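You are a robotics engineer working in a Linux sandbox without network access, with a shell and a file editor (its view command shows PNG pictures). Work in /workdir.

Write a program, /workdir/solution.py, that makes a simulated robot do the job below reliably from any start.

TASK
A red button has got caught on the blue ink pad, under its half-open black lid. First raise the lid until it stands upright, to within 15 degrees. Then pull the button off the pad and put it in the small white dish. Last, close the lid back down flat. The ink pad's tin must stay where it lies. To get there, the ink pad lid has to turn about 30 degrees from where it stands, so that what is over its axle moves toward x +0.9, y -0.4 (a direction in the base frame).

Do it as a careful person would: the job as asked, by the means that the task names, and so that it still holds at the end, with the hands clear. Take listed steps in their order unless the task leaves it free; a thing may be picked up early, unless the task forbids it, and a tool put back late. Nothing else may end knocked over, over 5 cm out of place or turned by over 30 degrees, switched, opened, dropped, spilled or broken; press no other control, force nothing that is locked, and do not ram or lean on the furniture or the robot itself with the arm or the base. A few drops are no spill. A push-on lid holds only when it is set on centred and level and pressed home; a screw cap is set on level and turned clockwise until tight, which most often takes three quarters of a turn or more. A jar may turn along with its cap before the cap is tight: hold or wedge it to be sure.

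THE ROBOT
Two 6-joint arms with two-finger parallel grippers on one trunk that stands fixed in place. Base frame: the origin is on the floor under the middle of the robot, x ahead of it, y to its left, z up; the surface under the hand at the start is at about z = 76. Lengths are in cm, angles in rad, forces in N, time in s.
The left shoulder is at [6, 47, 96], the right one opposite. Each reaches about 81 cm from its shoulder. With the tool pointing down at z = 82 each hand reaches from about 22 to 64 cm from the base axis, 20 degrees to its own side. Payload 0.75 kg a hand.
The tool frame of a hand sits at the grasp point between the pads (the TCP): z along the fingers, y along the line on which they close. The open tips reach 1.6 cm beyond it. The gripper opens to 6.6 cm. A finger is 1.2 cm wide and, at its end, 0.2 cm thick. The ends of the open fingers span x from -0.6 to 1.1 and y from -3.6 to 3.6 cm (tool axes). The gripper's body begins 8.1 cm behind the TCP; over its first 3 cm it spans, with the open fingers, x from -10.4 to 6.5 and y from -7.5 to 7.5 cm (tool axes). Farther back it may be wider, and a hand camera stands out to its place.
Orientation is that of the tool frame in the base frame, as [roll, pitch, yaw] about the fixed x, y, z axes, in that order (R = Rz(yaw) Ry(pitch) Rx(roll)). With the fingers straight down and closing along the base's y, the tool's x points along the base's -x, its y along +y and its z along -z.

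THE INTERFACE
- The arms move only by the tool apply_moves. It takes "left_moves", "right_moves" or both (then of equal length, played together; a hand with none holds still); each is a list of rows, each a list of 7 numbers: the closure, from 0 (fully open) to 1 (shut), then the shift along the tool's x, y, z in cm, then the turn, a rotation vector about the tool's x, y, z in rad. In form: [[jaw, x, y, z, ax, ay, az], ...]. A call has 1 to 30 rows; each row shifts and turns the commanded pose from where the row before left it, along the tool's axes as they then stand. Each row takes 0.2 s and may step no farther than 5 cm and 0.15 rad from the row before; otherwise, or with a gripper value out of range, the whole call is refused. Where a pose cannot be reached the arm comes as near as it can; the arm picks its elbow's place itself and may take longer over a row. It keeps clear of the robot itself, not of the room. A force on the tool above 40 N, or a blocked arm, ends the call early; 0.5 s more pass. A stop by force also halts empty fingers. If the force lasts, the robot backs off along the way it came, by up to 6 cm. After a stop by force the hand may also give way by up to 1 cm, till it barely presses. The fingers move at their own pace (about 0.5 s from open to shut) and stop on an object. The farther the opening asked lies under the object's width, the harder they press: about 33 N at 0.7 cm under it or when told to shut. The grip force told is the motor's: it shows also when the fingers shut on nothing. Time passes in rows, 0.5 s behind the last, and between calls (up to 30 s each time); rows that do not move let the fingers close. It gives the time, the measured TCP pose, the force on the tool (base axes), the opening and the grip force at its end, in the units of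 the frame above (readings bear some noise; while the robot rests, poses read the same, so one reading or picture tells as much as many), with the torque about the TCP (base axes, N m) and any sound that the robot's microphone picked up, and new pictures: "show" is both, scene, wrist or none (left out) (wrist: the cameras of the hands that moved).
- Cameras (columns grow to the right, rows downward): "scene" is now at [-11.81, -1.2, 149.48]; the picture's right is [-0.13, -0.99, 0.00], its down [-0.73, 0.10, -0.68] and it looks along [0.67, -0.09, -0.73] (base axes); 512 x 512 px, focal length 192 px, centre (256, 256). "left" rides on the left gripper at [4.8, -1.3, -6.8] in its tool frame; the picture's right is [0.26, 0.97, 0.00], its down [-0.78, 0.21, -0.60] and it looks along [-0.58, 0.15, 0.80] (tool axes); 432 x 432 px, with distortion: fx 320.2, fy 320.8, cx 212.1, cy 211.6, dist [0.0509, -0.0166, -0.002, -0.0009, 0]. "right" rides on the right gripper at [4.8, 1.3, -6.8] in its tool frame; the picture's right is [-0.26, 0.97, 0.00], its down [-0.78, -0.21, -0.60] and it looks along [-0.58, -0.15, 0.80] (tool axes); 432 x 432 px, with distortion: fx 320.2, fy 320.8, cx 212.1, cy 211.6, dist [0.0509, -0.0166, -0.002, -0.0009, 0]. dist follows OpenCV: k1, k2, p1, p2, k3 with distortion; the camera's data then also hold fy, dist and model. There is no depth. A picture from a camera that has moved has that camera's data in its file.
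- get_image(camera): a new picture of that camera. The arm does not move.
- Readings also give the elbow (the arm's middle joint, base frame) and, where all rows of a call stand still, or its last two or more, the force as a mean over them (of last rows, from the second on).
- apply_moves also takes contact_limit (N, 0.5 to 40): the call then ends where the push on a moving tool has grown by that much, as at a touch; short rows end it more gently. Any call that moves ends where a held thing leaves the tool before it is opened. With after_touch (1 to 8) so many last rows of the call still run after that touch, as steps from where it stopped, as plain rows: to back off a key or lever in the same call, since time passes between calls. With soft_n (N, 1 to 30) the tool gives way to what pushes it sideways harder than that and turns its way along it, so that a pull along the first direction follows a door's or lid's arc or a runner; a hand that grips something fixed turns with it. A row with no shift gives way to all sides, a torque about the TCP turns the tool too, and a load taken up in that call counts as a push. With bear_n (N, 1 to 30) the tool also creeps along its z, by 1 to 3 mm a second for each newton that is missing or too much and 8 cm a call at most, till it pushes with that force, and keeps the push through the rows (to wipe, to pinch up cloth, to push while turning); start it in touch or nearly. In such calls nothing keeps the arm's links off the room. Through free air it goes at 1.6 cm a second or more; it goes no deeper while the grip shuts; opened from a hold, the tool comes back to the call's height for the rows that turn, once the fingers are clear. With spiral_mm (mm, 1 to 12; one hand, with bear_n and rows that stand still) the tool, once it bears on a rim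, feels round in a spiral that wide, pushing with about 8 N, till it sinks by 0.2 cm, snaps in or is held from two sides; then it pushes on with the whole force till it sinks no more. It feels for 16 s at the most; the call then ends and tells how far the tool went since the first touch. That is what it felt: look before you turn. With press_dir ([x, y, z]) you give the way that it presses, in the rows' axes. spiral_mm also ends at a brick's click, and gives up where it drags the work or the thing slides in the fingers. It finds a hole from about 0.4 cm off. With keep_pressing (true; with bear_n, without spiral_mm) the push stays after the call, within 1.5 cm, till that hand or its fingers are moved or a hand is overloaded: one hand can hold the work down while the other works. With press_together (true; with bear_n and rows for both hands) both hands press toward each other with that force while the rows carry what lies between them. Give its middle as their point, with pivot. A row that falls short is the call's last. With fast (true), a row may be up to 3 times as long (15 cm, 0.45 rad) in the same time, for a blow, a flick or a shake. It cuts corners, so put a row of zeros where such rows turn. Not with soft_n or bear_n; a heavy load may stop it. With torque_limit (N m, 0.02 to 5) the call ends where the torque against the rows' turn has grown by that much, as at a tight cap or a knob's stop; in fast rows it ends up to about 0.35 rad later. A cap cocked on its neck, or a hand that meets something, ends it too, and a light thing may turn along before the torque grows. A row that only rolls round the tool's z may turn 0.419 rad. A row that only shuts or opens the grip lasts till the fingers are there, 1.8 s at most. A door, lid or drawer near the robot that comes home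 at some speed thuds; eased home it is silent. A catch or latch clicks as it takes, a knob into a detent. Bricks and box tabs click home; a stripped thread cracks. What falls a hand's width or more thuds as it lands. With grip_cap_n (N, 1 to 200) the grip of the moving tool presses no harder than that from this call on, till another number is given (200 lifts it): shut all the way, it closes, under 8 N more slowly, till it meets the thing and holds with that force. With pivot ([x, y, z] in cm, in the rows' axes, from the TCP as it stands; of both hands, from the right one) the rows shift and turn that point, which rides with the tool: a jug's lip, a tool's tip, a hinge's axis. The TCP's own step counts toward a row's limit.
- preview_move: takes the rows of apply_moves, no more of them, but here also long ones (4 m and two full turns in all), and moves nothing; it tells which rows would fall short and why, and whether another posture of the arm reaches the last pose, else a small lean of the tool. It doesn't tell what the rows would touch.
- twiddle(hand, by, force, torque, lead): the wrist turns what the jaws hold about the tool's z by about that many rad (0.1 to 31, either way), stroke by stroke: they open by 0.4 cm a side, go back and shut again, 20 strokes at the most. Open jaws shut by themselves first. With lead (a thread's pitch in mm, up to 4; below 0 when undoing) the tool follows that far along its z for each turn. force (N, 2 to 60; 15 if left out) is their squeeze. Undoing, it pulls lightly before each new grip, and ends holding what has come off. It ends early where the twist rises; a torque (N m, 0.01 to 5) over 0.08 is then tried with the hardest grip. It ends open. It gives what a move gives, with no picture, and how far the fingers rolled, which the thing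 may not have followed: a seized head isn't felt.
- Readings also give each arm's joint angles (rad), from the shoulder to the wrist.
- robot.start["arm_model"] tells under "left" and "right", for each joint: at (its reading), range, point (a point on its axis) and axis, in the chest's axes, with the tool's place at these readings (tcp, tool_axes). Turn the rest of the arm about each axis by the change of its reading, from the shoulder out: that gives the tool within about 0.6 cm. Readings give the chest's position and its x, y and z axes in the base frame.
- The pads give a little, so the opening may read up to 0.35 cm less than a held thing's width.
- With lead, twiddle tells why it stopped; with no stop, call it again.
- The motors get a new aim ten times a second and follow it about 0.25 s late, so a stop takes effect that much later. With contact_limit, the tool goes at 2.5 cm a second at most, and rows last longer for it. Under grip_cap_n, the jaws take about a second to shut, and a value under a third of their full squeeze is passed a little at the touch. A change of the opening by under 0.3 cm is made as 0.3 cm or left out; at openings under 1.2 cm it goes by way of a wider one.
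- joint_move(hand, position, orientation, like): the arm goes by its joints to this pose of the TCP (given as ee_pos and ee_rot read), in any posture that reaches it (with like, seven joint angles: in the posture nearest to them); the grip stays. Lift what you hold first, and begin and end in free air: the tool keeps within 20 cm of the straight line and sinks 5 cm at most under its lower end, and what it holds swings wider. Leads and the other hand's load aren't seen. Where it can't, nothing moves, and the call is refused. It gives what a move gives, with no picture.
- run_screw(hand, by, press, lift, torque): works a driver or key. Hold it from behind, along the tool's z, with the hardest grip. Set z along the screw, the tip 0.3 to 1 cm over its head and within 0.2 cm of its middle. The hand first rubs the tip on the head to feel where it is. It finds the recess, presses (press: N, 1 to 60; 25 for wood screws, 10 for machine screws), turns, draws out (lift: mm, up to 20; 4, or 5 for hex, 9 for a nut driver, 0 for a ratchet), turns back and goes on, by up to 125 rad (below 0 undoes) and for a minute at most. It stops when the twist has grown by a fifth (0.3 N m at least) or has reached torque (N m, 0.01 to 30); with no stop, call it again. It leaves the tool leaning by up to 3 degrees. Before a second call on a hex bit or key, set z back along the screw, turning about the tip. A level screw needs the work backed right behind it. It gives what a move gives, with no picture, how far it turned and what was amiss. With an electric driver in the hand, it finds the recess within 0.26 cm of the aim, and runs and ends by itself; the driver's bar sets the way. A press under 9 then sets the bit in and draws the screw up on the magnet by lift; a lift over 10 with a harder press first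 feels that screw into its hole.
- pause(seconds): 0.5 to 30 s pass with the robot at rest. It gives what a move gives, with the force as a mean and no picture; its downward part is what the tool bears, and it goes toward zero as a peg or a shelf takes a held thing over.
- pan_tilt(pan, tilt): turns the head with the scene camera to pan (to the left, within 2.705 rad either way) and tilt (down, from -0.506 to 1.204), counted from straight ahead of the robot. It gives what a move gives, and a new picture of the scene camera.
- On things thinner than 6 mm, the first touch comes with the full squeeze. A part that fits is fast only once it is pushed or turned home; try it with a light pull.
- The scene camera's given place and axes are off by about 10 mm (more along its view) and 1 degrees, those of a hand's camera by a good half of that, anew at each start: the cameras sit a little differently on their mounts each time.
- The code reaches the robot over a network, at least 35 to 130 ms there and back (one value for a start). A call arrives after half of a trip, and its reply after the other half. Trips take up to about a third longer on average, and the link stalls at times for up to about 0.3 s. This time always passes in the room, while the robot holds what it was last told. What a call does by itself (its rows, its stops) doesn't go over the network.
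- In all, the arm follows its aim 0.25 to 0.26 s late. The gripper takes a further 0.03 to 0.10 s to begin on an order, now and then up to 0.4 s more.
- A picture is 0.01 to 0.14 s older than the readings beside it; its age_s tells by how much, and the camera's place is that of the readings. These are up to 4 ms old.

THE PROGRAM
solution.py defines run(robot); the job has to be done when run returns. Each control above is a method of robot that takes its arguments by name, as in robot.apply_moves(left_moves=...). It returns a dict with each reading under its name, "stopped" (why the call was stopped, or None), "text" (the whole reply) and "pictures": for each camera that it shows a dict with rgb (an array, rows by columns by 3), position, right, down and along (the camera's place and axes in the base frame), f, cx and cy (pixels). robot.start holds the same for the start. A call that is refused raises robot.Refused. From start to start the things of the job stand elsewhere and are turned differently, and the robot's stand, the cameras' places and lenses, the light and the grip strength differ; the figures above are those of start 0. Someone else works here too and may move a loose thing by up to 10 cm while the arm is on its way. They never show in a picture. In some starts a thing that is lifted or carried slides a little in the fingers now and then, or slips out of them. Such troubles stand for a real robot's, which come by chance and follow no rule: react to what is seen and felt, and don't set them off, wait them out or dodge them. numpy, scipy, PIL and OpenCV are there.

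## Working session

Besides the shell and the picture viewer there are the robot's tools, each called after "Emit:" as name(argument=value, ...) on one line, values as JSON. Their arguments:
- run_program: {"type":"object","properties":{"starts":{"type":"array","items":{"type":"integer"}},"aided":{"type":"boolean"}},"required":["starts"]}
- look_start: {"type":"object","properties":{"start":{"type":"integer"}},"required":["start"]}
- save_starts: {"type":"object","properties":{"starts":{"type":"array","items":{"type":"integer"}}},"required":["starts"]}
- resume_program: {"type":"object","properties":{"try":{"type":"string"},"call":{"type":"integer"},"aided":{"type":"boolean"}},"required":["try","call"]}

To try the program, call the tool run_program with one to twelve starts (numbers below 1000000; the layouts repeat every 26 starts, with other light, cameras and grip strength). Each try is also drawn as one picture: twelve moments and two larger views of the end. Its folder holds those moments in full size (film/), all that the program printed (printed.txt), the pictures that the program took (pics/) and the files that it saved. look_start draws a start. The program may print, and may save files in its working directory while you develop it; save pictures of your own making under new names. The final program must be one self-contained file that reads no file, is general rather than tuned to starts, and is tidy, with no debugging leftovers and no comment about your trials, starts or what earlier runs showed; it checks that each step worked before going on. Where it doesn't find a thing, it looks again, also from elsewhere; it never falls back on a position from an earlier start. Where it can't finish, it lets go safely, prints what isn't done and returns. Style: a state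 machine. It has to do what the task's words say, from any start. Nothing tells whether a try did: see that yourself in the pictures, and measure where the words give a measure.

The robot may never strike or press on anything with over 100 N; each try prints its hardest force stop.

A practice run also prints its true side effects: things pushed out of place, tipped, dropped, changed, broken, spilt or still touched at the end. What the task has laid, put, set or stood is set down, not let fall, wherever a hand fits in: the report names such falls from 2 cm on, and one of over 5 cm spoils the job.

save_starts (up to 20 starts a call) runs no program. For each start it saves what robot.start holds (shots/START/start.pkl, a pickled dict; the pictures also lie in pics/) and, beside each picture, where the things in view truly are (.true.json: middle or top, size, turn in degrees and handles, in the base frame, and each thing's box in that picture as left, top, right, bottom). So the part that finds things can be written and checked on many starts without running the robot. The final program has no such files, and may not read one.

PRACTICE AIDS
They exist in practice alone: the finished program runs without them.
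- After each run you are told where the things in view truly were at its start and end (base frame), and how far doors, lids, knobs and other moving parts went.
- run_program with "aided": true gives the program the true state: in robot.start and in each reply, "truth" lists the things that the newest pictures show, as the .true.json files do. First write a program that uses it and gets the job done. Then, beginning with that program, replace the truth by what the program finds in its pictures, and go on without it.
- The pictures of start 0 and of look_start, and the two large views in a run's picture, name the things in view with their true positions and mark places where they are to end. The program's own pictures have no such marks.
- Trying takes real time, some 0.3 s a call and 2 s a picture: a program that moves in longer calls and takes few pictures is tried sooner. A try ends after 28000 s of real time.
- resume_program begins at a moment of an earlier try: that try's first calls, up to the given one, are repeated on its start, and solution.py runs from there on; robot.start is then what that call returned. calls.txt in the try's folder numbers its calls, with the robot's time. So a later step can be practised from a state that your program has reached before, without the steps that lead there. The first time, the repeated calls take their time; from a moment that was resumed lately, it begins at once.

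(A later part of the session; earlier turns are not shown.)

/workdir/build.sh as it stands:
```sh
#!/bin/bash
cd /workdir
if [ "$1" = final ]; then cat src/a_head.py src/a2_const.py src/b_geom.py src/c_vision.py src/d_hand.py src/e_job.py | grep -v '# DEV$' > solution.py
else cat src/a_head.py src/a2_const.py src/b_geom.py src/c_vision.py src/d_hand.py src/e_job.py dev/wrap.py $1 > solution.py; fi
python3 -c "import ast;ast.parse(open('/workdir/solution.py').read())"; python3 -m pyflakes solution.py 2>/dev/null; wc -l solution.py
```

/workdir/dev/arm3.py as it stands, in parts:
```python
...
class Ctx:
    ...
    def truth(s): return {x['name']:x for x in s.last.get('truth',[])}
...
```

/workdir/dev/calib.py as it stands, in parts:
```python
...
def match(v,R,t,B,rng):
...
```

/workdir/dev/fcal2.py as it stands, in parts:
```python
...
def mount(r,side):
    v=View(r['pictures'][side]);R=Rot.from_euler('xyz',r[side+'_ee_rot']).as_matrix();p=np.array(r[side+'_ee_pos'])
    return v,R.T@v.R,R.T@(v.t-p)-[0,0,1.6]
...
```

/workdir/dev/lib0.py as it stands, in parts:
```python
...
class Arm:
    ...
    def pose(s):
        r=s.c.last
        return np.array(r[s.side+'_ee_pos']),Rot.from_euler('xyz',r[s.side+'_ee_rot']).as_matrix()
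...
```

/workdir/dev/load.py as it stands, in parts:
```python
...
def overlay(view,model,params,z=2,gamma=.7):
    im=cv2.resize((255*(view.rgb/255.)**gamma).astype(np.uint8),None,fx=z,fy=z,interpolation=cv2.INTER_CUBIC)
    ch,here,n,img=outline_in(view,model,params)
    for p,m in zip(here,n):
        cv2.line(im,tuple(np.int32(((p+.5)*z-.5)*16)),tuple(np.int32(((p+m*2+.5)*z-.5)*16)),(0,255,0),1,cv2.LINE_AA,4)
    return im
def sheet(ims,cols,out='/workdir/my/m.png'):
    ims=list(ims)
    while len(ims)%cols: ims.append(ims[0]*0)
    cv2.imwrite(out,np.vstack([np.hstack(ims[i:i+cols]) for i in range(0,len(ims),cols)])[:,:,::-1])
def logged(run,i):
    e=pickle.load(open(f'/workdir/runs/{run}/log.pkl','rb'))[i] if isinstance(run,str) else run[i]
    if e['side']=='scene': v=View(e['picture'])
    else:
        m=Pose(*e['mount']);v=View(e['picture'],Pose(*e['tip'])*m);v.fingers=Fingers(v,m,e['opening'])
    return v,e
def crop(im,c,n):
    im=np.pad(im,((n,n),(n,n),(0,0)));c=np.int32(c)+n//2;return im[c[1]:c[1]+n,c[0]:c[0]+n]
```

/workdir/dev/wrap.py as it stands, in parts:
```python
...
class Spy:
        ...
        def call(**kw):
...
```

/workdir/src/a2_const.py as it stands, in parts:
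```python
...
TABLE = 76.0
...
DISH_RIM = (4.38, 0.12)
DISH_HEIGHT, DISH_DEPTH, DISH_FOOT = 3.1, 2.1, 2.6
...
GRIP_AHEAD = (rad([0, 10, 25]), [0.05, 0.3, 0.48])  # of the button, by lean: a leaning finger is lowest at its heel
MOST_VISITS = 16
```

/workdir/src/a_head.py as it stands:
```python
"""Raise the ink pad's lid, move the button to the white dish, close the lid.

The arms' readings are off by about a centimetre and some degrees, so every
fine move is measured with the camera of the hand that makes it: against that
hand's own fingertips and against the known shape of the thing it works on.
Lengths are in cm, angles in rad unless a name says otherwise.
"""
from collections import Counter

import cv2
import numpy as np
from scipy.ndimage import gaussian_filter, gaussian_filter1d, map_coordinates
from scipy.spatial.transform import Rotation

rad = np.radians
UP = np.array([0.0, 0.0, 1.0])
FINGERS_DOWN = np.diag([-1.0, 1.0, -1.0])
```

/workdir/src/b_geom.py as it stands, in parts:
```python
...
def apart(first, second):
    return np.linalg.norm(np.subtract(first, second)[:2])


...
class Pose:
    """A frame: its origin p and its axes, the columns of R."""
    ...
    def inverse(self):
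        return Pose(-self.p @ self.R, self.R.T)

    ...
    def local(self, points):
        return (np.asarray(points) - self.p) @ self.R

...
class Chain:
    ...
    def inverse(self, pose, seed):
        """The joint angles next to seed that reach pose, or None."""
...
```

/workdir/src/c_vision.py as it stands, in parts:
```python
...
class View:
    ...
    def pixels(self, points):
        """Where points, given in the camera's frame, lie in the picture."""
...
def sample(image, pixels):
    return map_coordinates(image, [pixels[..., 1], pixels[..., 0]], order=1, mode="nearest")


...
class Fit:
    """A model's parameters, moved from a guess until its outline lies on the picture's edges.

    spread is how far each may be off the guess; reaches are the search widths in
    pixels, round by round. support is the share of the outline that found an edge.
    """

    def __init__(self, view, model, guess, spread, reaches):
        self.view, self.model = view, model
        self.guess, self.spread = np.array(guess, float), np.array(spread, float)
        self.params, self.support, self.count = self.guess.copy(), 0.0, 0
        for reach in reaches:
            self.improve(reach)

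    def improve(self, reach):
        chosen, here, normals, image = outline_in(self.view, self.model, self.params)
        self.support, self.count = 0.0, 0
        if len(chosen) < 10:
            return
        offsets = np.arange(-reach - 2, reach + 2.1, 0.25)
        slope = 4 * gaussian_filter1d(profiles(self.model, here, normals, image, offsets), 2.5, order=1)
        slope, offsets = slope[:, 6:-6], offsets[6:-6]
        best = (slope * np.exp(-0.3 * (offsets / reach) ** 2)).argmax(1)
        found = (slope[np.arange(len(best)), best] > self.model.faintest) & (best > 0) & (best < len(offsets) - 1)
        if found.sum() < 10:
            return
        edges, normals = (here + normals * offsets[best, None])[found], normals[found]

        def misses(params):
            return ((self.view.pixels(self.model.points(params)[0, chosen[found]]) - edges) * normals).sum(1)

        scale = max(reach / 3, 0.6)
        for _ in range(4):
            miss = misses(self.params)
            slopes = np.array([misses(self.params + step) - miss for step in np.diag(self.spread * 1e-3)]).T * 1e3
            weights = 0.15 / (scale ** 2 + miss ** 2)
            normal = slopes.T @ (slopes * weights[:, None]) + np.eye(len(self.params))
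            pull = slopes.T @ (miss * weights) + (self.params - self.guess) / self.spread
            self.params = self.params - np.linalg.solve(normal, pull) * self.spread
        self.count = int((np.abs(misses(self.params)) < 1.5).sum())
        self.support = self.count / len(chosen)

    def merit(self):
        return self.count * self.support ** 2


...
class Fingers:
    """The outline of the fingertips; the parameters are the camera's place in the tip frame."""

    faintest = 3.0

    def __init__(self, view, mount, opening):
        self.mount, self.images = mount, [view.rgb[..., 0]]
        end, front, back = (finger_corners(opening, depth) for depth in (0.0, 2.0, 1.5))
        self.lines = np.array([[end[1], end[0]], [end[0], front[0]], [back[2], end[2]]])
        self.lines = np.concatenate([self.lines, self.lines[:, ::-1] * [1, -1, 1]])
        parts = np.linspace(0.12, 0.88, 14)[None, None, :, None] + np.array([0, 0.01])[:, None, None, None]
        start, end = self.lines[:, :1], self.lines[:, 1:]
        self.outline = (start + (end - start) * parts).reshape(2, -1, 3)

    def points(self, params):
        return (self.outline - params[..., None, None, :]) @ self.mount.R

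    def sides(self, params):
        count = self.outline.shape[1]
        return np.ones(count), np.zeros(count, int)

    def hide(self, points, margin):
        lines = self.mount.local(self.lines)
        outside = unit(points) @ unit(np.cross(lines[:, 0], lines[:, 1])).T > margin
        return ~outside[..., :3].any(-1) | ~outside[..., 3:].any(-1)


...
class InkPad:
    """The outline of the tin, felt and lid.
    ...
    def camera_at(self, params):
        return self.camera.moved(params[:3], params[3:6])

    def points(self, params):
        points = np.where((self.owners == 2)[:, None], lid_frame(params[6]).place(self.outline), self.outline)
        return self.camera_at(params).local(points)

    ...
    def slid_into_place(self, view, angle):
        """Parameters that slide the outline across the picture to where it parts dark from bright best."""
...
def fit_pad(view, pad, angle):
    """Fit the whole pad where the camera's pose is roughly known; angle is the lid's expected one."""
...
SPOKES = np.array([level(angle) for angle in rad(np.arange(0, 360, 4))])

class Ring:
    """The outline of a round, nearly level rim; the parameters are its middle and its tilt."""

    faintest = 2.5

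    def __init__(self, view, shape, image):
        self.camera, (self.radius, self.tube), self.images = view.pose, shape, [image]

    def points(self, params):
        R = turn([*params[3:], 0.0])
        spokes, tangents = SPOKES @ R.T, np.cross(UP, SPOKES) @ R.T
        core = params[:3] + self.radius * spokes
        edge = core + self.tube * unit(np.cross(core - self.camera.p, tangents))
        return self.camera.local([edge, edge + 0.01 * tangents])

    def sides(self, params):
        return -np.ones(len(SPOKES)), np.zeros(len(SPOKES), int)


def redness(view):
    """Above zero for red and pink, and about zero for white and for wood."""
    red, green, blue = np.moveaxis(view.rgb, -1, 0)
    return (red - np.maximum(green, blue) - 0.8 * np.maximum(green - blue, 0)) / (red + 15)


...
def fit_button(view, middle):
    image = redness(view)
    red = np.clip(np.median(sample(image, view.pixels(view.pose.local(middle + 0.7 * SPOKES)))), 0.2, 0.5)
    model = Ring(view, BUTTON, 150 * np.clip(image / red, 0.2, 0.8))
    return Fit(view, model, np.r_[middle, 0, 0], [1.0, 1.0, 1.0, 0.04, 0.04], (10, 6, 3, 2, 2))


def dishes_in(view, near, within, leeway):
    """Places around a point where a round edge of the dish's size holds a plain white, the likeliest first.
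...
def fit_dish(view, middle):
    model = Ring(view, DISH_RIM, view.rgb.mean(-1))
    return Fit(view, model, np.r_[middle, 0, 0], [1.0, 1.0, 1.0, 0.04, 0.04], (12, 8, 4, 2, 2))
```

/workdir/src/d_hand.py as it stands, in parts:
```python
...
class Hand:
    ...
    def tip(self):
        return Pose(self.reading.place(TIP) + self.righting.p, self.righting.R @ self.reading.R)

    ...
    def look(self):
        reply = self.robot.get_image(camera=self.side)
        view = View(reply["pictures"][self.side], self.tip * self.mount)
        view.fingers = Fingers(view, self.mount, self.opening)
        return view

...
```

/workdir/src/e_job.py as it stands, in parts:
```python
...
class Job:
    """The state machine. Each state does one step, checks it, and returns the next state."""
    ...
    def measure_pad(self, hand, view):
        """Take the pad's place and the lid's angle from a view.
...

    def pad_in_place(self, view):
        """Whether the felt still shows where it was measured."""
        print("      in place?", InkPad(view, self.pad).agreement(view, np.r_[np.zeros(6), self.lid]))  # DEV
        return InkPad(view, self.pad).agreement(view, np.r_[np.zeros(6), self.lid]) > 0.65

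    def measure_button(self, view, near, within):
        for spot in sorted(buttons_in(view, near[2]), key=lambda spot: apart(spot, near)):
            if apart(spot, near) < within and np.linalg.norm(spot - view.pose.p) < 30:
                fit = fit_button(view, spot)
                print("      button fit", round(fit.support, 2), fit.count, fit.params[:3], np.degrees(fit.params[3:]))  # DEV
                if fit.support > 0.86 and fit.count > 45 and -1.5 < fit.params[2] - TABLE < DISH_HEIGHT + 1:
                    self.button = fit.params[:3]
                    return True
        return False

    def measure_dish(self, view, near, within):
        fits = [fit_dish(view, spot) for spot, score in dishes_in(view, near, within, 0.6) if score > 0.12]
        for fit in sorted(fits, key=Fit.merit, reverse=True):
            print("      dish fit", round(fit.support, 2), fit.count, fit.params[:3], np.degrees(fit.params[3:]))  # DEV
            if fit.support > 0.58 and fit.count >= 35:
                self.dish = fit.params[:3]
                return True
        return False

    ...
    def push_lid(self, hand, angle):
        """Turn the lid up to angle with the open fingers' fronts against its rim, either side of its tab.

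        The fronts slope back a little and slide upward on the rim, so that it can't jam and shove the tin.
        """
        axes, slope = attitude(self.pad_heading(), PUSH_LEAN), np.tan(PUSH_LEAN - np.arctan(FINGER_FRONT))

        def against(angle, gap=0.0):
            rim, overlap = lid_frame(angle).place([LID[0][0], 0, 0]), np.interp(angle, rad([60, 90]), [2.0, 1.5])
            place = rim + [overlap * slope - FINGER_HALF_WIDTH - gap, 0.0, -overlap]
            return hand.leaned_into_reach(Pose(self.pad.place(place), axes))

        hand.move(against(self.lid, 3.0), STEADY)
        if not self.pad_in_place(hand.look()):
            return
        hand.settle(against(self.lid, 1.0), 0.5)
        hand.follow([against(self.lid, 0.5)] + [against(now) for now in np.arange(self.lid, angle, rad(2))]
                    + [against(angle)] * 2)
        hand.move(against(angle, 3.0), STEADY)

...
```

```bash
cd /workdir && cat > dev/t16.py <<'E'
exec(open('/workdir/dev/load.py').read())
L=pickle.load(open('/workdir/runs/018_start203/log.pkl','rb')); ims=[]
v,e=logged(L,6); pad=Pose(*e['pad']); tip=Pose(*e['tip']); mount=Pose(*e['mount'])
model=InkPad(v,pad); g=np.r_[np.zeros(6),e['lid']]
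ims.append(overlay(v,model,g,z=1.4))
for guess,sp,re in ((g,[.6,.6,.6,.015,.015,.015,.01],(24,14,8,4,2,2)),(g,[1,1,1,.03,.03,.03,.01],(30,24,14,8,4,2,2)),(model.slid_into_place(v,e['lid']),[1,1,1,.03,.03,.03,.01],(14,10,6,3,2))):
    f=Fit(v,model,guess,sp,re); shift=(model.camera_at(f.params)*mount.inverse()).p-pad.local(tip.p)
    print(f.support,f.count,shift,np.degrees(f.params[3:])); ims.append(overlay(v,model,f.params,z=1.4))
sheet(ims,2)
E
python3 dev/t16.py
```

```text
0.6588235294117647 168 [ 0.57 -0.15  0.15] [-0.19 -0.58 -2.06 58.23]
0.9330543933054394 223 [ 1.12 -0.1   0.03] [-0.41 -2.75 -2.43 59.42]
0.9414225941422594 225 [ 1.12 -0.1   0.03] [-0.4  -2.72 -2.43 59.43]
```

View /workdir/my/m.png

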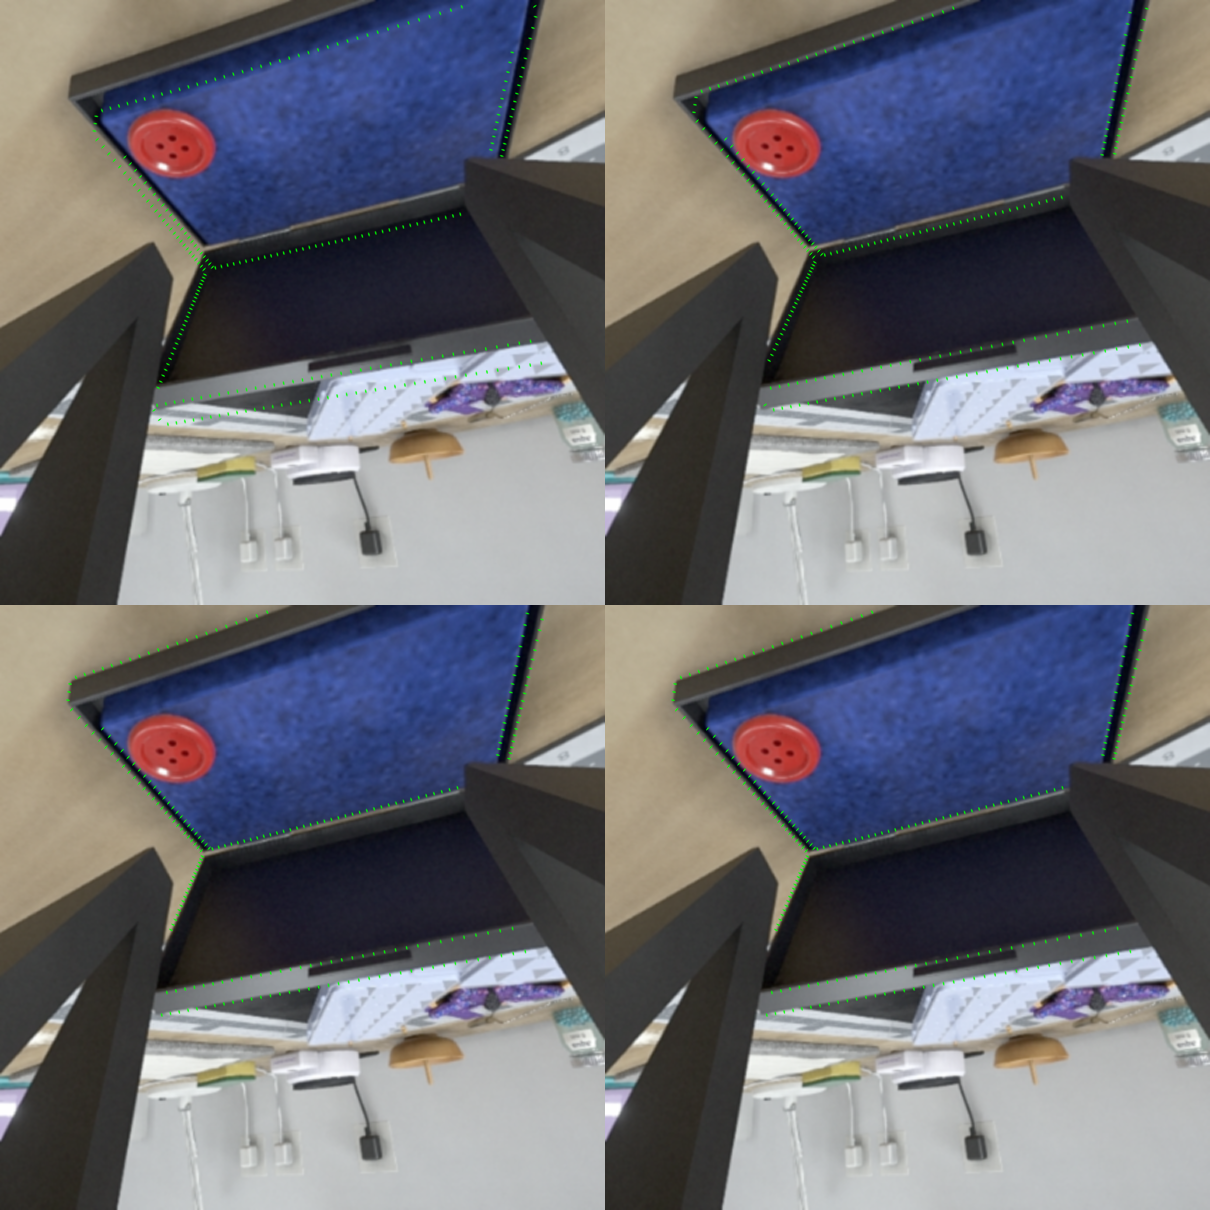

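```bash
cd /workdir && cat > dev/t15.py <<'E'
exec(open('/workdir/dev/load.py').read())
import re,os
rows=[]
for d in sorted(glob.glob('/workdir/runs/01[5-8]*/log.pkl')):
    run=d.split('/')[-2]; t=open(os.path.dirname(d)+'/printed.txt').read()
    ms=list(re.finditer(r'pic (\d+) call.*\n(?:.*truth.*\n)*\s+in place\? (\S+)',t)); m=ms[-1]
    v,e=logged(run,int(m[1])); pad=Pose(*e['pad'])
    lid=float(re.findall(r'truth ink pad lid \[.*?\] None None (\S+)',t.split('== grasp')[0])[-1])
    tip=Pose(*e['tip']); mount=Pose(*e['mount'])
    f=fit_pad(v,pad,e['lid'])
    shift=(f.model.camera_at(f.params)*mount.inverse()).p-pad.local(tip.p)
    rows.append((lid,*shift)); print(run[4:],lid,'sup %.2f'%f.support,f.count,shift,np.degrees(f.params[3:]).round(1))
r=np.array(rows); A=np.c_[np.ones(len(r)),r[:,1],r[:,3]]; c=np.linalg.lstsq(A,r[:,0],rcond=None)[0]; print(c,r[:,0].std(),(A@c-r[:,0]).std())
E
python3 dev/t15.py; sed -n '/== carry/,/== set_down/p' runs/018_start205/printed.txt | grep "dish\|==\|pic" | cut -c1-120;  sed -n '/== find_dish/,/== set_down/p' runs/018_start210/printed.txt | grep "dish\|==" | cut -c1-120; grep -B2 -A6 "button fit 0.8" runs/018_start207/printed.txt | cut -c1-120
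```

```text
start109 93.9 sup 0.92 256 [0.1  0.44 0.12] [ 1.2 -0.9 -0.5 59.4]
start115 93.5 sup 0.92 254 [-0.22  0.22 -0.16] [ 0.4 -0.   0.9 59.5]
start116 94.4 sup 0.89 236 [ 0.14 -0.07  0.16] [-0.1 -0.9 -0.3 59.4]
start120 95.2 sup 0.95 264 [ 0.11 -0.1  -0.2 ] [-0.1 -0.7 -0.3 59.3]
start126 93.9 sup 0.93 235 [ 0.09 -0.48 -0.13] [-1.2 -0.6 -0.3 59.5]
start127 92.6 sup 0.96 261 [-0.22 -0.48 -0.57] [-1.2  0.5  0.4 59.4]
start126 93.4 sup 0.92 236 [ 0.06 -0.47 -0.12] [-1.2 -0.6 -0.3 59.5]
start132 94.4 sup 0.93 249 [-0.12  0.29  0.04] [ 1.  -0.2  1.4 59.5]
start137 93.1 sup 0.92 247 [-0.4   0.25  0.02] [ 0.5  0.1  1.3 59.4]
start143 95.1 sup 0.96 267 [-0.    0.55 -0.07] [ 1.5 -0.1  0.8 59.4]
start129 93.3 sup 0.97 263 [ 0.01 -0.07  0.03] [-0.2 -0.6  0.4 59.5]
start140 92.6 sup 0.94 266 [-0.39  0.17 -0.04] [ 0.3 -0.3  1.3 59.4]
start145 97.7 sup 0.96 248 [ 0.58 -0.1  -0.52] [-0.6 -0.8  2.3 59.6]
start200 94.7 sup 0.94 229 [ 0.14 -0.27 -0.15] [-0.7 -0.6 -0.6 59.5]
start201 94.1 sup 0.93 258 [-0.12 -0.04  0.08] [-0.2  0.2  0.9 59.3]
start202 96.4 sup 0.95 261 [ 0.21  0.2  -0.47] [ 0.  -1.   0.9 59.4]
start203 100.9 sup 0.94 226 [ 1.12 -0.08  0.03] [-0.5 -2.8 -2.6 59.5]
start204 94.6 sup 0.92 240 [ 0.18 -0.79  0.02] [-1.4  0.2 -0.2 59.6]
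start205 92.5 sup 0.96 259 [-0.35 -0.55 -0.66] [-1.1  0.5  0.8 59.4]
start206 95.1 sup 0.93 252 [-0.03 -0.75 -0.62] [-2.1  0.4  0.3 59.3]
start207 95.3 sup 0.94 255 [ 0.04 -0.14  0.1 ] [-0.4 -0.2 -0.  59.4]
start208 92.7 sup 0.93 247 [-0.44 -0.22 -0.16] [-0.8  0.5  1.3 59.4]
start209 96.6 sup 0.94 242 [ 0.44 -0.27 -0.29] [-0.5 -0.6 -0.9 59.5]
start210 94.4 sup 0.94 250 [-0.05  0.37  0.08] [ 1.3 -0.1  1.3 59.5]
start211 92.2 sup 0.95 267 [-0.25  0.3   0.25] [ 0.9 -0.8  1.1 59.5]
[94.3   5.24 -0.6 ] 1.8696480952307586 0.6854646221174219
== carry
    pic 11 call 40 right t None
      dish fit 0.7 30 [48.96  1.1  79.31] [0.3  2.15]
      dish fit 0.69 29 [48.63  0.96 79.51] [-1.04  1.84]
      dish fit 0.61 31 [49.57  1.37 78.6 ] [-0.26  0.03]
      dish fit 0.38 13 [47.31  1.99 78.78] [0.36 0.3 ]
      dish fit 0.22 10 [47.69 -1.77 78.76] [-0.08 -0.26]
    pic 12 call 42 right t None
      dish fit 0.57 46 [49.51  1.35 78.57] [-1.45 -0.58]
      dish fit 0.52 41 [49.35  1.04 79.15] [-1.34 -1.42]
      dish fit 0.42 32 [48.45  0.6  80.07] [-0.35  0.76]
      dish fit 0.42 27 [48.81  0.75 78.96] [ 1.34 -2.24]
      dish fit 0.33 17 [47.13  2.81 78.65] [-0.53  0.4 ]
== find_dish
    pic 13 call 45 scene t 81.8
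      dish [52.42  1.35 79.1 ] 0.3161925579405881
== carry
    pic 14 call 48 right t None
      dish fit 0.67 41 [49.57  1.23 78.55] [ 0.32 -0.05]
== set_down
== find_dish
      dish [51.23 12.46 79.1 ] 0.36680196400106585
== grasp
== carry
      dish fit 0.71 41 [48.84 10.7  78.59] [ 1.94 -1.42]
== carry
      dish fit 0.98 60 [48.98 10.45 78.8 ] [ 2.22 -0.6 ]
== set_down
        r  4 at [46.62 -0.5  87.75] err [ 0.07 -0.12  0.41] [ 0.2 -0.2 -0.2] lag [  1  36 -13 -20  11  21] ways [-1 -1  
    pic 14 call 58 right t None
      button fit 0.83 75 [50.59  7.03 76.77] [-0.94 -0.51]
        r 17 at [ 25.72 -30.54  97.37] err [-0.28  0.46  0.37] [ 1.9 -0.7  0.3] lag [  5  14  -4   2 -10   1] ways [-1 -
    pic 15 call 60 scene t 97.4
        l 12 at [42.87 11.94 86.36] err [-0.07 -0.27 -0.44] [0.3 0.  0.4] lag [-1 -6  1  5  0  9] ways [ 1  1 -1 -1  0 -
    pic 16 call 62 left t None
      button fit 1.0 90 [50.65  5.81 76.47] [ 0.36 -0.34]
      dish fit 0.99 89 [49.58  5.87 79.11] [ 1.57 -2.59]
```

```bash
cd /workdir && python3 - <<'E'
s=open('src/e_job.py').read()
a=s.index("    def pad_in_place(self, view):"); b=s.index("    def measure_button(self, view, near, within):")
s=s[:a]+'''    def confirm_pad(self, hand):
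        """Measure the pad from where the hand is, and tell whether it is about as it was."""
        pad, lid = self.pad, self.lid
        return self.measure_pad(hand, hand.look()) and apart(self.pad.p, pad.p) < 2.5 and abs(self.lid - lid) < rad(6)

'''+s[b:]
s=s.replace('''        if not self.pad_in_place(hand.look()):
''','''        if self.visits["raise_lid"] <= CLOSE_LOOKS and not self.confirm_pad(hand):
''')
open('src/e_job.py','w').write(s)
s=open('src/a2_const.py').read()
s=s.replace("MOST_VISITS = 16","CLOSE_LOOKS, MOST_VISITS = 3, 16")
open('src/a2_const.py','w').write(s)
E
cat > dev/t17.py <<'E'
exec(open('/workdir/dev/load.py').read())
import re
ims=[]
for run,i in (('018_start205',11),('018_start205',12),('018_start208',None),('018_start209',None),('018_start204',None),('018_start210',None)):
    t=open(f'/workdir/runs/{run}/printed.txt').read()
    if i is None: i=int(re.search(r'pic (\d+)',t[t.index('== carry'):])[1])
    v,e=logged(run,i)
    fits=[fit_dish(v,s) for s,sc in dishes_in(v,e['dish'],12,.6) if sc>.12]; f=max(fits,key=Fit.merit)
    print(run,i,f.support,f.count,f.params[:3]); ims.append(overlay(v,f.model,f.params,z=1,gamma=1))
sheet(ims,3)
E
python3 dev/t17.py
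```

```text
018_start205 11 0.6976744186046512 30 [48.96  1.1  79.31]
018_start205 12 0.575 46 [49.51  1.35 78.57]
018_start208 13 0.6031746031746031 38 [49.56  6.3  78.83]
018_start209 11 0.640625 41 [48.94  7.27 79.35]
018_start204 12 0.6388888888888888 46 [49.65  6.46 79.24]
018_start210 11 0.7068965517241379 41 [48.84 10.7  78.59]
```

View /workdir/my/m.png

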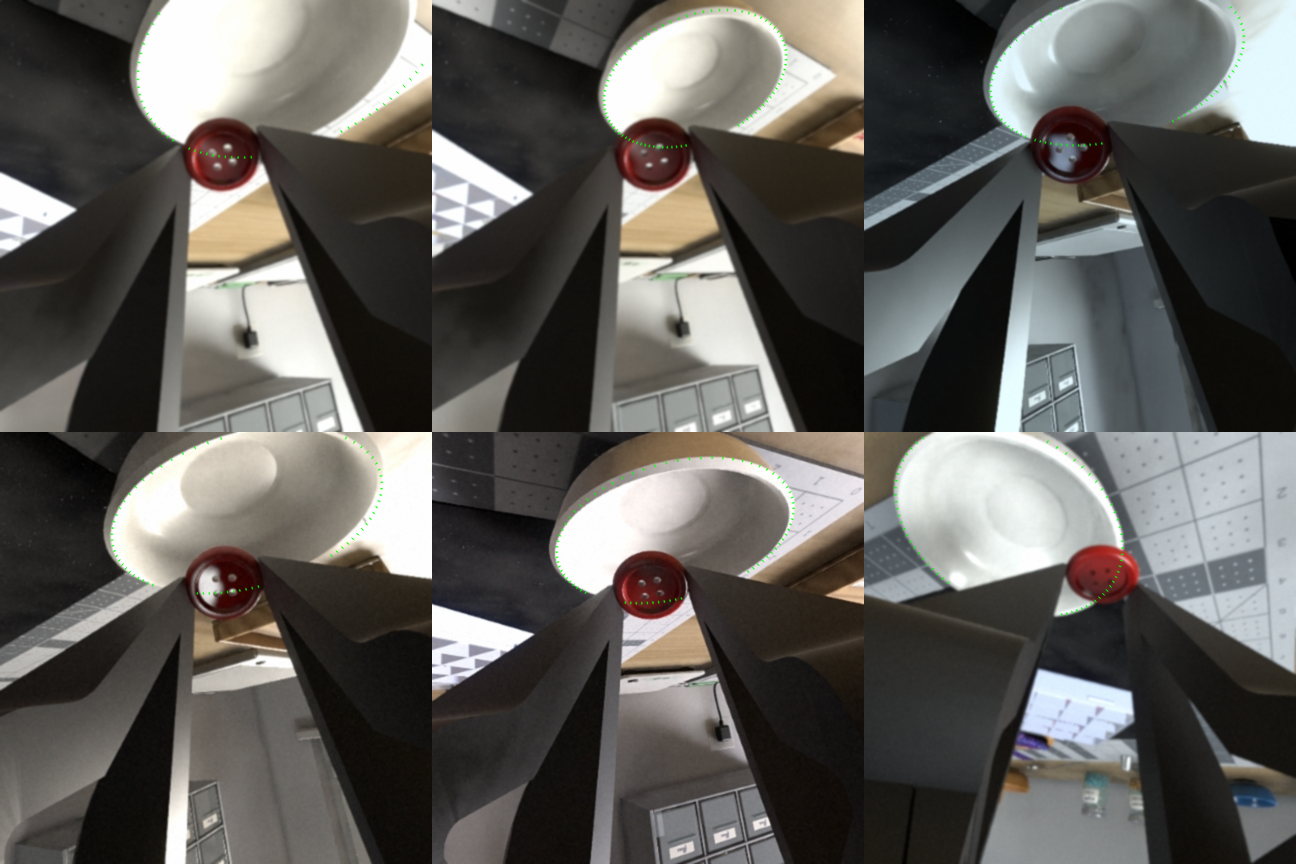

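```bash
cd /workdir && cat > dev/t18.py <<'E'
exec(open('/workdir/dev/load.py').read())
import re,os,sys
from multiprocessing import Pool
S=[]
for d in sorted(glob.glob('/workdir/runs/01[1-9]*/log.pkl')):
    run=d.split('/')[-2]; t=open(os.path.dirname(d)+'/printed.txt').read()
    dish=np.array(eval(re.search(r'truth white bead dish (\[.*?\])',t)[1])) if 'truth white' in t else None
    last=None; seen=set()
    for ln in t.splitlines():
        m=re.match(r'\s+pic (\d+) call \d+ (\w+)',ln)
        if m: last=int(m[1]) if m[2]!='scene' else None
        if ('dish fit' in ln or ('pad fit' in ln and len(sys.argv)>1)) and last is not None and last not in seen: seen.add(last); S.append((run,last,dish,'dish fit' in ln))
def one(a):
    run,i,dish,real=a; v,e=logged(run,i)
    near=e['dish'] if real else np.r_[e['tip'][0][:2]+[5,0],79.1]
    out=[]
    for s,sc in dishes_in(v,near,12,.6):
        if sc>.12: f=fit_dish(v,s); out.append((sc,f.support,f.count,apart(f.params,dish),f.merit(),f.params[2]))
    return run,i,real,out
with Pool(2) as p: R=p.map(one,S)
good=[];bad=[]
for run,i,real,out in R:
    g=[o for o in out if o[3]<2.2]; b=[o for o in out if o[3]>=2.2]
    if g and real: good.append((run,i,*max(g,key=lambda o:o[4])))
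    elif real: print('none',run,i)
    bad+=[(run,i,*o) for o in b]
f=lambda r:(r[0][4:],r[1],np.round(r[2:6],2).tolist())
print(len(good),'true; support',np.percentile([g[3] for g in good],[0,10,50]),'count',np.percentile([g[4] for g in good],[0,10,50]),'z',np.percentile([g[7] for g in good],[0,10,50,90,100]))
for g in sorted(good,key=lambda g:g[3])[:4]+sorted(good,key=lambda g:g[4])[:5]: print('  T',*f(g))
print(len(bad),'false')
for b in sorted(bad,key=lambda g:-g[6])[:7]: print('  F',*f(b))
E
python3 dev/t18.py; cp src/c_vision.py /tmp/c_old.py; python3 - <<'E'
s=open('/workdir/src/c_vision.py').read()
s=s.replace('''        slope, offsets = slope[:, 6:-6], offsets[6:-6]
''','''        slope, offsets = np.maximum(slope, -self.model.reversed * slope)[:, 6:-6], offsets[6:-6]
''')
s=s.replace('''    faintest = 3.0

    def __init__(self, view, mount''','''    faintest, reversed = 3.0, 0.0

    def __init__(self, view, mount''')
s=s.replace('''    faintest = 3.0
    BACKGROUND''','''    faintest, reversed = 3.0, 0.0
    BACKGROUND''')
s=s.replace('''    def __init__(self, view, shape, image):
        self.camera, (self.radius, self.tube), self.images = view.pose, shape, [image]
''','''    def __init__(self, view, shape, image, reversed, hidden):
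        self.view, (self.radius, self.tube), self.images = view, shape, [image]
        self.camera, self.reversed, self.hidden = view.pose, reversed, hidden
''')
s=s.replace('''        return -np.ones(len(SPOKES)), np.zeros(len(SPOKES), int)''','''        hidden = sample(self.hidden, self.view.pixels(self.points(params)[0]))
        return -1.0 * (hidden < 0.5), np.zeros(len(SPOKES), int)''')
s=s.replace("150 * np.clip(image / red, 0.2, 0.8))","150 * np.clip(image / red, 0.2, 0.8), 0.0, np.zeros_like(image))")
s=s.replace("model = Ring(view, DISH_RIM, view.rgb.mean(-1))","model = Ring(view, DISH_RIM, view.rgb.mean(-1), 0.5, cv2.dilate(1.0 * (redness(view) > 0.22), np.ones((9, 9))))")
open('/workdir/src/c_vision.py','w').write(s)
E
python3 dev/t18.py all
```

```text
multiprocessing.pool.RemoteTraceback: 
"""
Traceback (most recent call last):
  File "/workdir/dev/t18.py", line 18, in one
    if sc>.12: f=fit_dish(v,s); out.append((sc,f.support,f.count,apart(f.params,dish),f.merit(),f.params[2]))
                                                                 ~~~~~^^^^^^^^^^^^^^^
  File "b_geom", line 26, in apart
    bad+=[(run,i,*o) for o in b]
                          ^^^^^^
ValueError: operands could not be broadcast together with shapes (5,) (3,) 
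"""

The above exception was the direct cause of the following exception:

Traceback (most recent call last):
  File "/workdir/dev/t18.py", line 20, in <module>
    with Pool(2) as p: R=p.map(one,S)
                         ~~~~~^^^^^^^
ValueError: operands could not be broadcast together with shapes (5,) (3,) 
multiprocessing.pool.RemoteTraceback: 
"""
Traceback (most recent call last):
  File "/workdir/dev/t18.py", line 18, in one
    if sc>.12: f=fit_dish(v,s); out.append((sc,f.support,f.count,apart(f.params,dish),f.merit(),f.params[2]))
                                                                 ~~~~~^^^^^^^^^^^^^^^
  File "b_geom", line 26, in apart
    bad+=[(run,i,*o) for o in b]
                          ^^^^^^
ValueError: operands could not be broadcast together with shapes (5,) (3,) 
"""

The above exception was the direct cause of the following exception:

Traceback (most recent call last):
  File "/workdir/dev/t18.py", line 20, in <module>
    with Pool(2) as p: R=p.map(one,S)
                         ~~~~~^^^^^^^
ValueError: operands could not be broadcast together with shapes (5,) (3,) 
```

```bash
cd /workdir && sed -i 's/apart(f.params,dish)/apart(f.params[:3],dish)/' dev/t18.py && cp src/c_vision.py /tmp/c_new.py && cp /tmp/c_old.py src/c_vision.py && python3 dev/t18.py 2>&1 | tail -20; cp /tmp/c_new.py src/c_vision.py; python3 dev/t18.py all 2>&1 | tail -20
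```

```text
none 011_start5 8
none 017_start145 14
100 true; support [0.57 0.68 0.84] count [21.  41.  59.5] z [78.46 78.78 79.18 79.71 80.08]
  T start205 12 [0.41, 0.57, 46.0, 0.06]
  T start115 11 [0.16, 0.6, 41.0, 0.49]
  T start208 13 [0.3, 0.6, 38.0, 0.06]
  T start200 11 [0.3, 0.61, 34.0, 0.58]
  T start140 11 [0.28, 1.0, 21.0, 0.94]
  T start145 15 [0.24, 1.0, 22.0, 2.04]
  T start205 11 [0.27, 0.7, 30.0, 0.57]
  T start200 11 [0.3, 0.61, 34.0, 0.58]
  T start208 13 [0.3, 0.6, 38.0, 0.06]
143 false
  F start116 15 [0.19, 0.62, 54.0, 12.9]
  F start137 19 [0.17, 0.75, 27.0, 7.91]
  F start205 14 [0.2, 0.68, 30.0, 7.91]
  F start210 12 [0.24, 0.62, 35.0, 13.58]
  F start210 11 [0.24, 0.63, 33.0, 13.34]
  F start120 11 [0.19, 0.69, 27.0, 12.3]
  F start210 12 [0.22, 0.62, 33.0, 12.63]
none 011_start5 8
none 017_start145 14
100 true; support [0.72 0.88 0.95] count [21.  45.8 64. ] z [78.33 78.64 79.09 79.43 79.88]
  T start205 14 [0.26, 0.72, 44.0, 0.1]
  T start126 11 [0.32, 0.75, 46.0, 0.18]
  T start204 12 [0.28, 0.77, 47.0, 0.21]
  T start137 19 [0.27, 0.78, 50.0, 1.0]
  T start140 11 [0.28, 1.0, 21.0, 0.94]
  T start145 15 [0.24, 1.0, 22.0, 2.04]
  T start118 12 [0.24, 0.93, 38.0, 0.52]
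  T start210 11 [0.38, 0.89, 40.0, 0.91]
  T start127 11 [0.33, 0.89, 41.0, 0.15]
157 false
  F start116 15 [0.19, 0.63, 57.0, 12.98]
  F start210 11 [0.24, 0.69, 36.0, 13.32]
  F start210 12 [0.24, 0.66, 37.0, 13.54]
  F start205 15 [0.18, 0.6, 44.0, 3.27]
  F start210 11 [0.28, 0.64, 36.0, 14.14]
  F start106 11 [0.22, 0.54, 49.0, 15.83]
  F start209 12 [0.19, 0.57, 44.0, 2.55]
```

```bash
cd /workdir && python3 - <<'E'
s=open('/workdir/src/c_vision.py').read()
s=s.replace("-self.model.reversed * slope","-self.model.reverse * slope").replace("faintest, reversed = 3.0, 0.0","faintest, reverse = 3.0, 0.0")
a=s.index("class Ring:"); b=s.index("    def points(self, params):",a)
s=s[:a]+'''class Ring:
    """The outline of a round, nearly level rim, less what is hidden; the parameters are its middle and its tilt."""

    faintest = 2.5

    def __init__(self, view, shape, image, hidden, reverse):
        self.view, self.camera, (self.radius, self.tube) = view, view.pose, shape
        self.images, self.hidden, self.reverse = [image], hidden, reverse

'''+s[b:]
s=s.replace("150 * np.clip(image / red, 0.2, 0.8), 0.0, np.zeros_like(image))","150 * np.clip(image / red, 0.2, 0.8), hidden=np.zeros_like(image), reverse=0.0)")
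s=s.replace("    model = Ring(view, DISH_RIM, view.rgb.mean(-1), 0.5, cv2.dilate(1.0 * (redness(view) > 0.22), np.ones((9, 9))))",
"    button = cv2.dilate(1.0 * (redness(view) > 0.22), np.ones((9, 9)))\n    model = Ring(view, DISH_RIM, view.rgb.mean(-1), hidden=button, reverse=0.5)")
s=s.replace('''    pixels, round by round. support is the share of the outline that found an edge.
''','''    pixels, round by round. support is the share of the outline that found an edge
    steeper than model.faintest; one that runs the wrong way counts model.reverse times.
''')
open('/workdir/src/c_vision.py','w').write(s)
s=open('/workdir/src/e_job.py').read()
s=s.replace("fit.support > 0.58 and fit.count >= 35","fit.support > 0.7 and fit.count >= 35")
open('/workdir/src/e_job.py','w').write(s)
E
cat > dev/t19.py <<'E'
exec(open('/workdir/dev/load.py').read())
import re,os
low=[];n=0
for d in sorted(glob.glob('/workdir/runs/01[4-9]*/log.pkl')):
    run=d.split('/')[-2]; t=open(os.path.dirname(d)+'/printed.txt').read(); last=None
    for ln in t.splitlines():
        m=re.match(r'\s+pic (\d+) call',ln)
        if m: last=int(m[1])
        m=re.match(r'\s+button fit (\S+) (\d+) \[(.*?)\]',ln)
        if m:
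            n+=1
            if float(m[1])<.94 or int(m[2])<60: low.append((float(m[1]),run,last,np.array(m[3].split(),float),int(m[2])))
low.sort(key=lambda x:x[0]); ims=[]; print(n,[(l[0],l[4],l[1][4:],l[2]) for l in low])
for s,run,i,p,c in low[:8]:
    v,e=logged(run,i); f=fit_button(v,p)
    ims.append(crop(overlay(v,f.model,f.params,z=3,gamma=1),3*v.pixels(v.pose.local(p)),280))
sheet(ims,4)
E
python3 dev/t19.py
```

```text
231 [(0.0, 0, 'start126', 12), (0.0, 0, 'start137', 12), (0.0, 0, 'start143', 16), (0.83, 75, 'start207', 14), (0.89, 80, 'start201', 3), (0.91, 82, 'start205', 10), (0.92, 83, 'start126', 10)]
```

View /workdir/my/m.png

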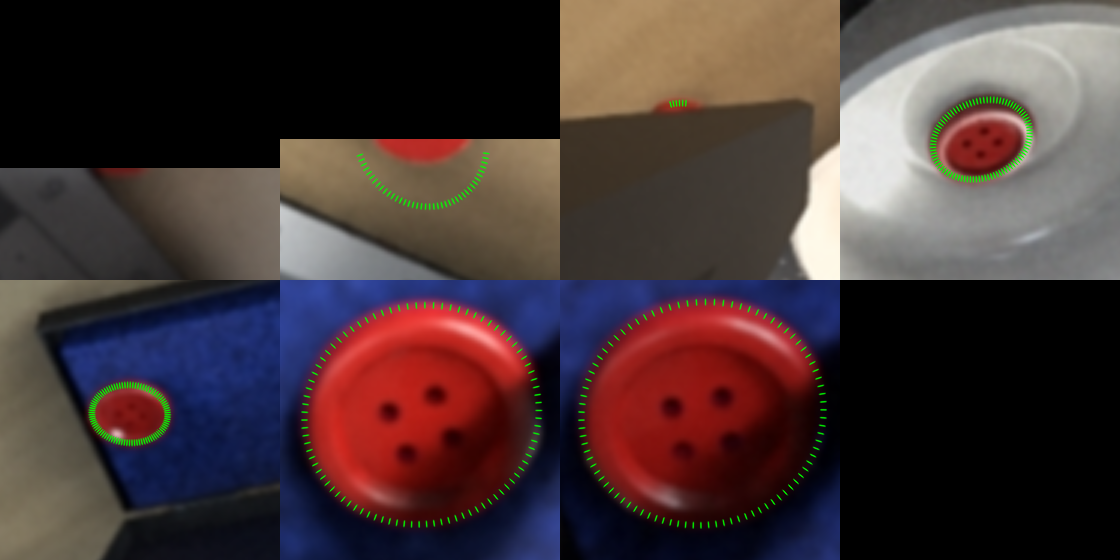

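```bash
cd /workdir && python3 - <<'E'
s=open('/workdir/src/e_job.py').read()
s=s.replace('''                if fit.support > 0.86 and fit.count > 45 and -1.5 < fit.params[2] - TABLE < DISH_HEIGHT + 1:
''','''                least = 0.7 if self.button is not None and apart(spot, self.button) < 2 else 0.86
                if fit.support > least and fit.count > 45 and -1.5 < fit.params[2] - TABLE < DISH_HEIGHT + 1:
''')
open('/workdir/src/e_job.py','w').write(s)
E
cat > dev/inj_lid.py <<'E'

_push = Job.push_lid
def push_lid(self, hand, angle):
    if not getattr(self, "once", False):
        self.once = True; k = int(round(self.pad.p[1] / 5))
        angle = rad({-2: 106, 0: 104}.get(k, 80)); print("INJECT", np.degrees(angle))
    return _push(self, hand, angle)
Job.push_lid = push_lid
E
./build.sh dev/inj_lid.py
```

```text
1279 solution.py
```

Emit:
run_program(starts=[203,212,213], aided=true)

```text
start 203: the program ran to its end; ended at 138 s after 80 calls; force stops 0; side effects: none; picture: runs/019_start203/film.png
truly, at the start (base frame, cm): ink pad lid middle [42.6, -16.0, 80.3], turned to 59.7 degrees (shut 0.0, open 180.0); button middle [37.2, -17.5, 77.4], turned 173.0 degrees; bead dish top [49.5, 1.3, 77.0], turned -90.0 degrees; white bead dish middle [49.5, 1.3, 77.8], turned -90.0 degrees; ink pad middle [40.5, -15.0, 76.6], turned -115.0 degrees; coral floss skein middle [49.5, 26.2, 76.7], turned -92.0 degrees; teal floss skein middle [51.9, 26.0, 76.7], turned -89.0 degrees; small findings box lid middle [60.1, -19.8, 78.1], turned 137.0 degrees; yellow floss skein middle [54.3, 25.8, 76.7], turned -90.0 degrees; floss tray middle [54.5, 26.0, 77.1], turned -90.0 degrees; tailor's chalk middle [56.2, -54.3, 76.3], turned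 -55.0 degrees; small findings box middle [60.1, -19.8, 77.3], turned 137.0 degrees
truly, at the end (base frame, cm): ink pad lid middle [40.4, -15.2, 77.4], turned to -0.0 degrees (shut 0.0, open 180.0); bead dish top [49.5, 1.4, 77.0], turned -90.0 degrees; ink pad middle [40.4, -15.2, 76.6], turned -115.0 degrees; coral floss skein middle [49.5, 26.2, 76.7], turned -92.0 degrees; teal floss skein middle [51.9, 26.0, 76.7], turned -89.0 degrees; yellow floss skein middle [54.3, 25.8, 76.7], turned -90.0 degrees; floss tray middle [54.5, 26.0, 77.1], turned -90.0 degrees; small hoop inner ring middle [55.0, 45.5, 76.5], turned -90.0 degrees; small hoop outer ring middle [55.7, 45.5, 76.5], turned -90.0 degrees; small findings box lid middle [60.1, -19.8, 78.1], turned 137.0 degrees; small findings box middle [60.1, -19.8, 77.3], turned 137.0 degrees; white bead dish middle [49.5, 1.4, 77.8], turned -90.0 degrees; tailor's chalk middle [56.2, -54.3, 76.3], turned -55.0 degrees; small hoop thumbscrew middle [61.1, 46.5, 76.5], turned to 0.0 degrees (shut 0.0, open 1440.0)
truly, parts that move: ink pad lid turns from 0 (shut) to 180 (open) degrees: 59.7 at the start, -0 to 92.6 on the way, -0 at the end; small hoop thumbscrew turns from 0 (shut) to 1440 (open) degrees: 0 at the start, 0 to 0 on the way, 0 at the end; seed bead organiser lid turns from 0 (shut) to 180 (open) degrees: -0 at the start, -0 to -0 on the way, -0 at the end; cut bead organiser lid turns from 0 (shut) to 180 (open) degrees: -0 at the start, -0 to -0 on the way, -0 at the end

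start 212: the program ran to its end; ended at 429 s after 221 calls; force stops 0; side effects: none; picture: runs/019_start212/film.png
truly, at the start (base frame, cm): ink pad lid middle [42.6, -1.0, 80.3], turned to 59.7 degrees (shut 0.0, open 180.0); button middle [41.6, 2.1, 77.4], turned -173.0 degrees; bead dish top [49.5, 16.3, 77.0], turned -90.0 degrees; ink pad middle [40.5, 0.0, 76.6], turned -115.0 degrees; white bead dish middle [49.5, 16.3, 77.8], turned -90.0 degrees; small findings box lid middle [60.1, -4.8, 78.1], turned 137.0 degrees; small findings box middle [60.1, -4.8, 77.3], turned 137.0 degrees; coral floss skein middle [49.5, 41.2, 76.7], turned -92.0 degrees; teal floss skein middle [51.9, 41.0, 76.7], turned -89.0 degrees; yellow floss skein middle [54.3, 40.8, 76.7], turned -90.0 degrees; floss tray middle [54.5, 41.0, 77.1], turned -90.0 degrees; black felt sheet middle [67.4, -4.8, 76.4], turned -90.0 degrees
truly, at the end (base frame, cm): ink pad lid middle [45.2, -1.9, 76.5], turned to 174.8 degrees (shut 0.0, open 180.0); button middle [49.4, 16.4, 77.2], turned 167.0 degrees; bead dish top [49.5, 16.4, 77.0], turned -90.0 degrees; coral floss skein middle [49.5, 41.2, 76.7], turned -92.0 degrees; white bead dish middle [49.5, 16.4, 77.8], turned -90.0 degrees; teal floss skein middle [51.9, 41.0, 76.7], turned -89.0 degrees; floss tray middle [54.5, 41.0, 77.1], turned -90.0 degrees; tailor's chalk middle [56.2, -39.3, 76.3], turned -55.0 degrees; ink pad middle [38.3, 0.8, 76.6], turned -112.0 degrees
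truly, parts that move: ink pad lid turns from 0 (shut) to 180 (open) degrees: 59.7 at the start, 59.7 to 179.7 on the way, 174.8 at the end; seed bead organiser lid turns from 0 (shut) to 180 (open) degrees: -0 at the start, -0 to -0 on the way, -0 at the end; cut bead organiser lid turns from 0 (shut) to 180 (open) degrees: -0 at the start, -0 to -0 on the way, -0 at the end

start 213: the program ran to its end; ended at 153 s after 84 calls; force stops 0; side effects: none; picture: runs/019_start213/film.png
truly, at the start (base frame, cm): ink pad lid middle [42.6, -11.0, 80.3], turned to 59.7 degrees (shut 0.0, open 180.0); button middle [40.3, -12.7, 77.4], turned 175.0 degrees; bead dish top [49.5, 6.3, 77.0], turned -90.0 degrees; ink pad middle [40.5, -10.0, 76.6], turned -115.0 degrees; white bead dish middle [49.5, 6.3, 77.8], turned -90.0 degrees; small findings box lid middle [60.1, -14.8, 78.1], turned 137.0 degrees; small findings box middle [60.1, -14.8, 77.3], turned 137.0 degrees
truly, at the end (base frame, cm): ink pad lid middle [40.4, -10.3, 77.4], turned to -0.0 degrees (shut 0.0, open 180.0); bead dish top [49.6, 6.3, 77.0], turned -92.0 degrees; coral floss skein middle [49.5, 31.2, 76.7], turned -92.0 degrees; teal floss skein middle [51.9, 31.0, 76.7], turned -89.0 degrees; yellow floss skein middle [54.3, 30.8, 76.7], turned -90.0 degrees; floss tray middle [54.5, 31.0, 77.1], turned -90.0 degrees; white bead dish middle [49.6, 6.3, 77.8], turned -92.0 degrees; tailor's chalk middle [56.2, -49.3, 76.3], turned -55.0 degrees; small hoop inner ring middle [55.0, 50.5, 76.5], turned -90.0 degrees; small hoop outer ring middle [55.7, 50.5, 76.5], turned -90.0 degrees; small findings box middle [60.1, -14.8, 77.3], turned 137.0 degrees
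truly, parts that move: ink pad lid turns from 0 (shut) to 180 (open) degrees: 59.7 at the start, -0 to 106.6 on the way, -0 at the end; seed bead organiser lid turns from 0 (shut) to 180 (open) degrees: -0 at the start, -0 to -0 on the way, -0 at the end; cut bead organiser lid turns from 0 (shut) to 180 (open) degrees: -0 at the start, -0 to -0 on the way, -0 at the end
```

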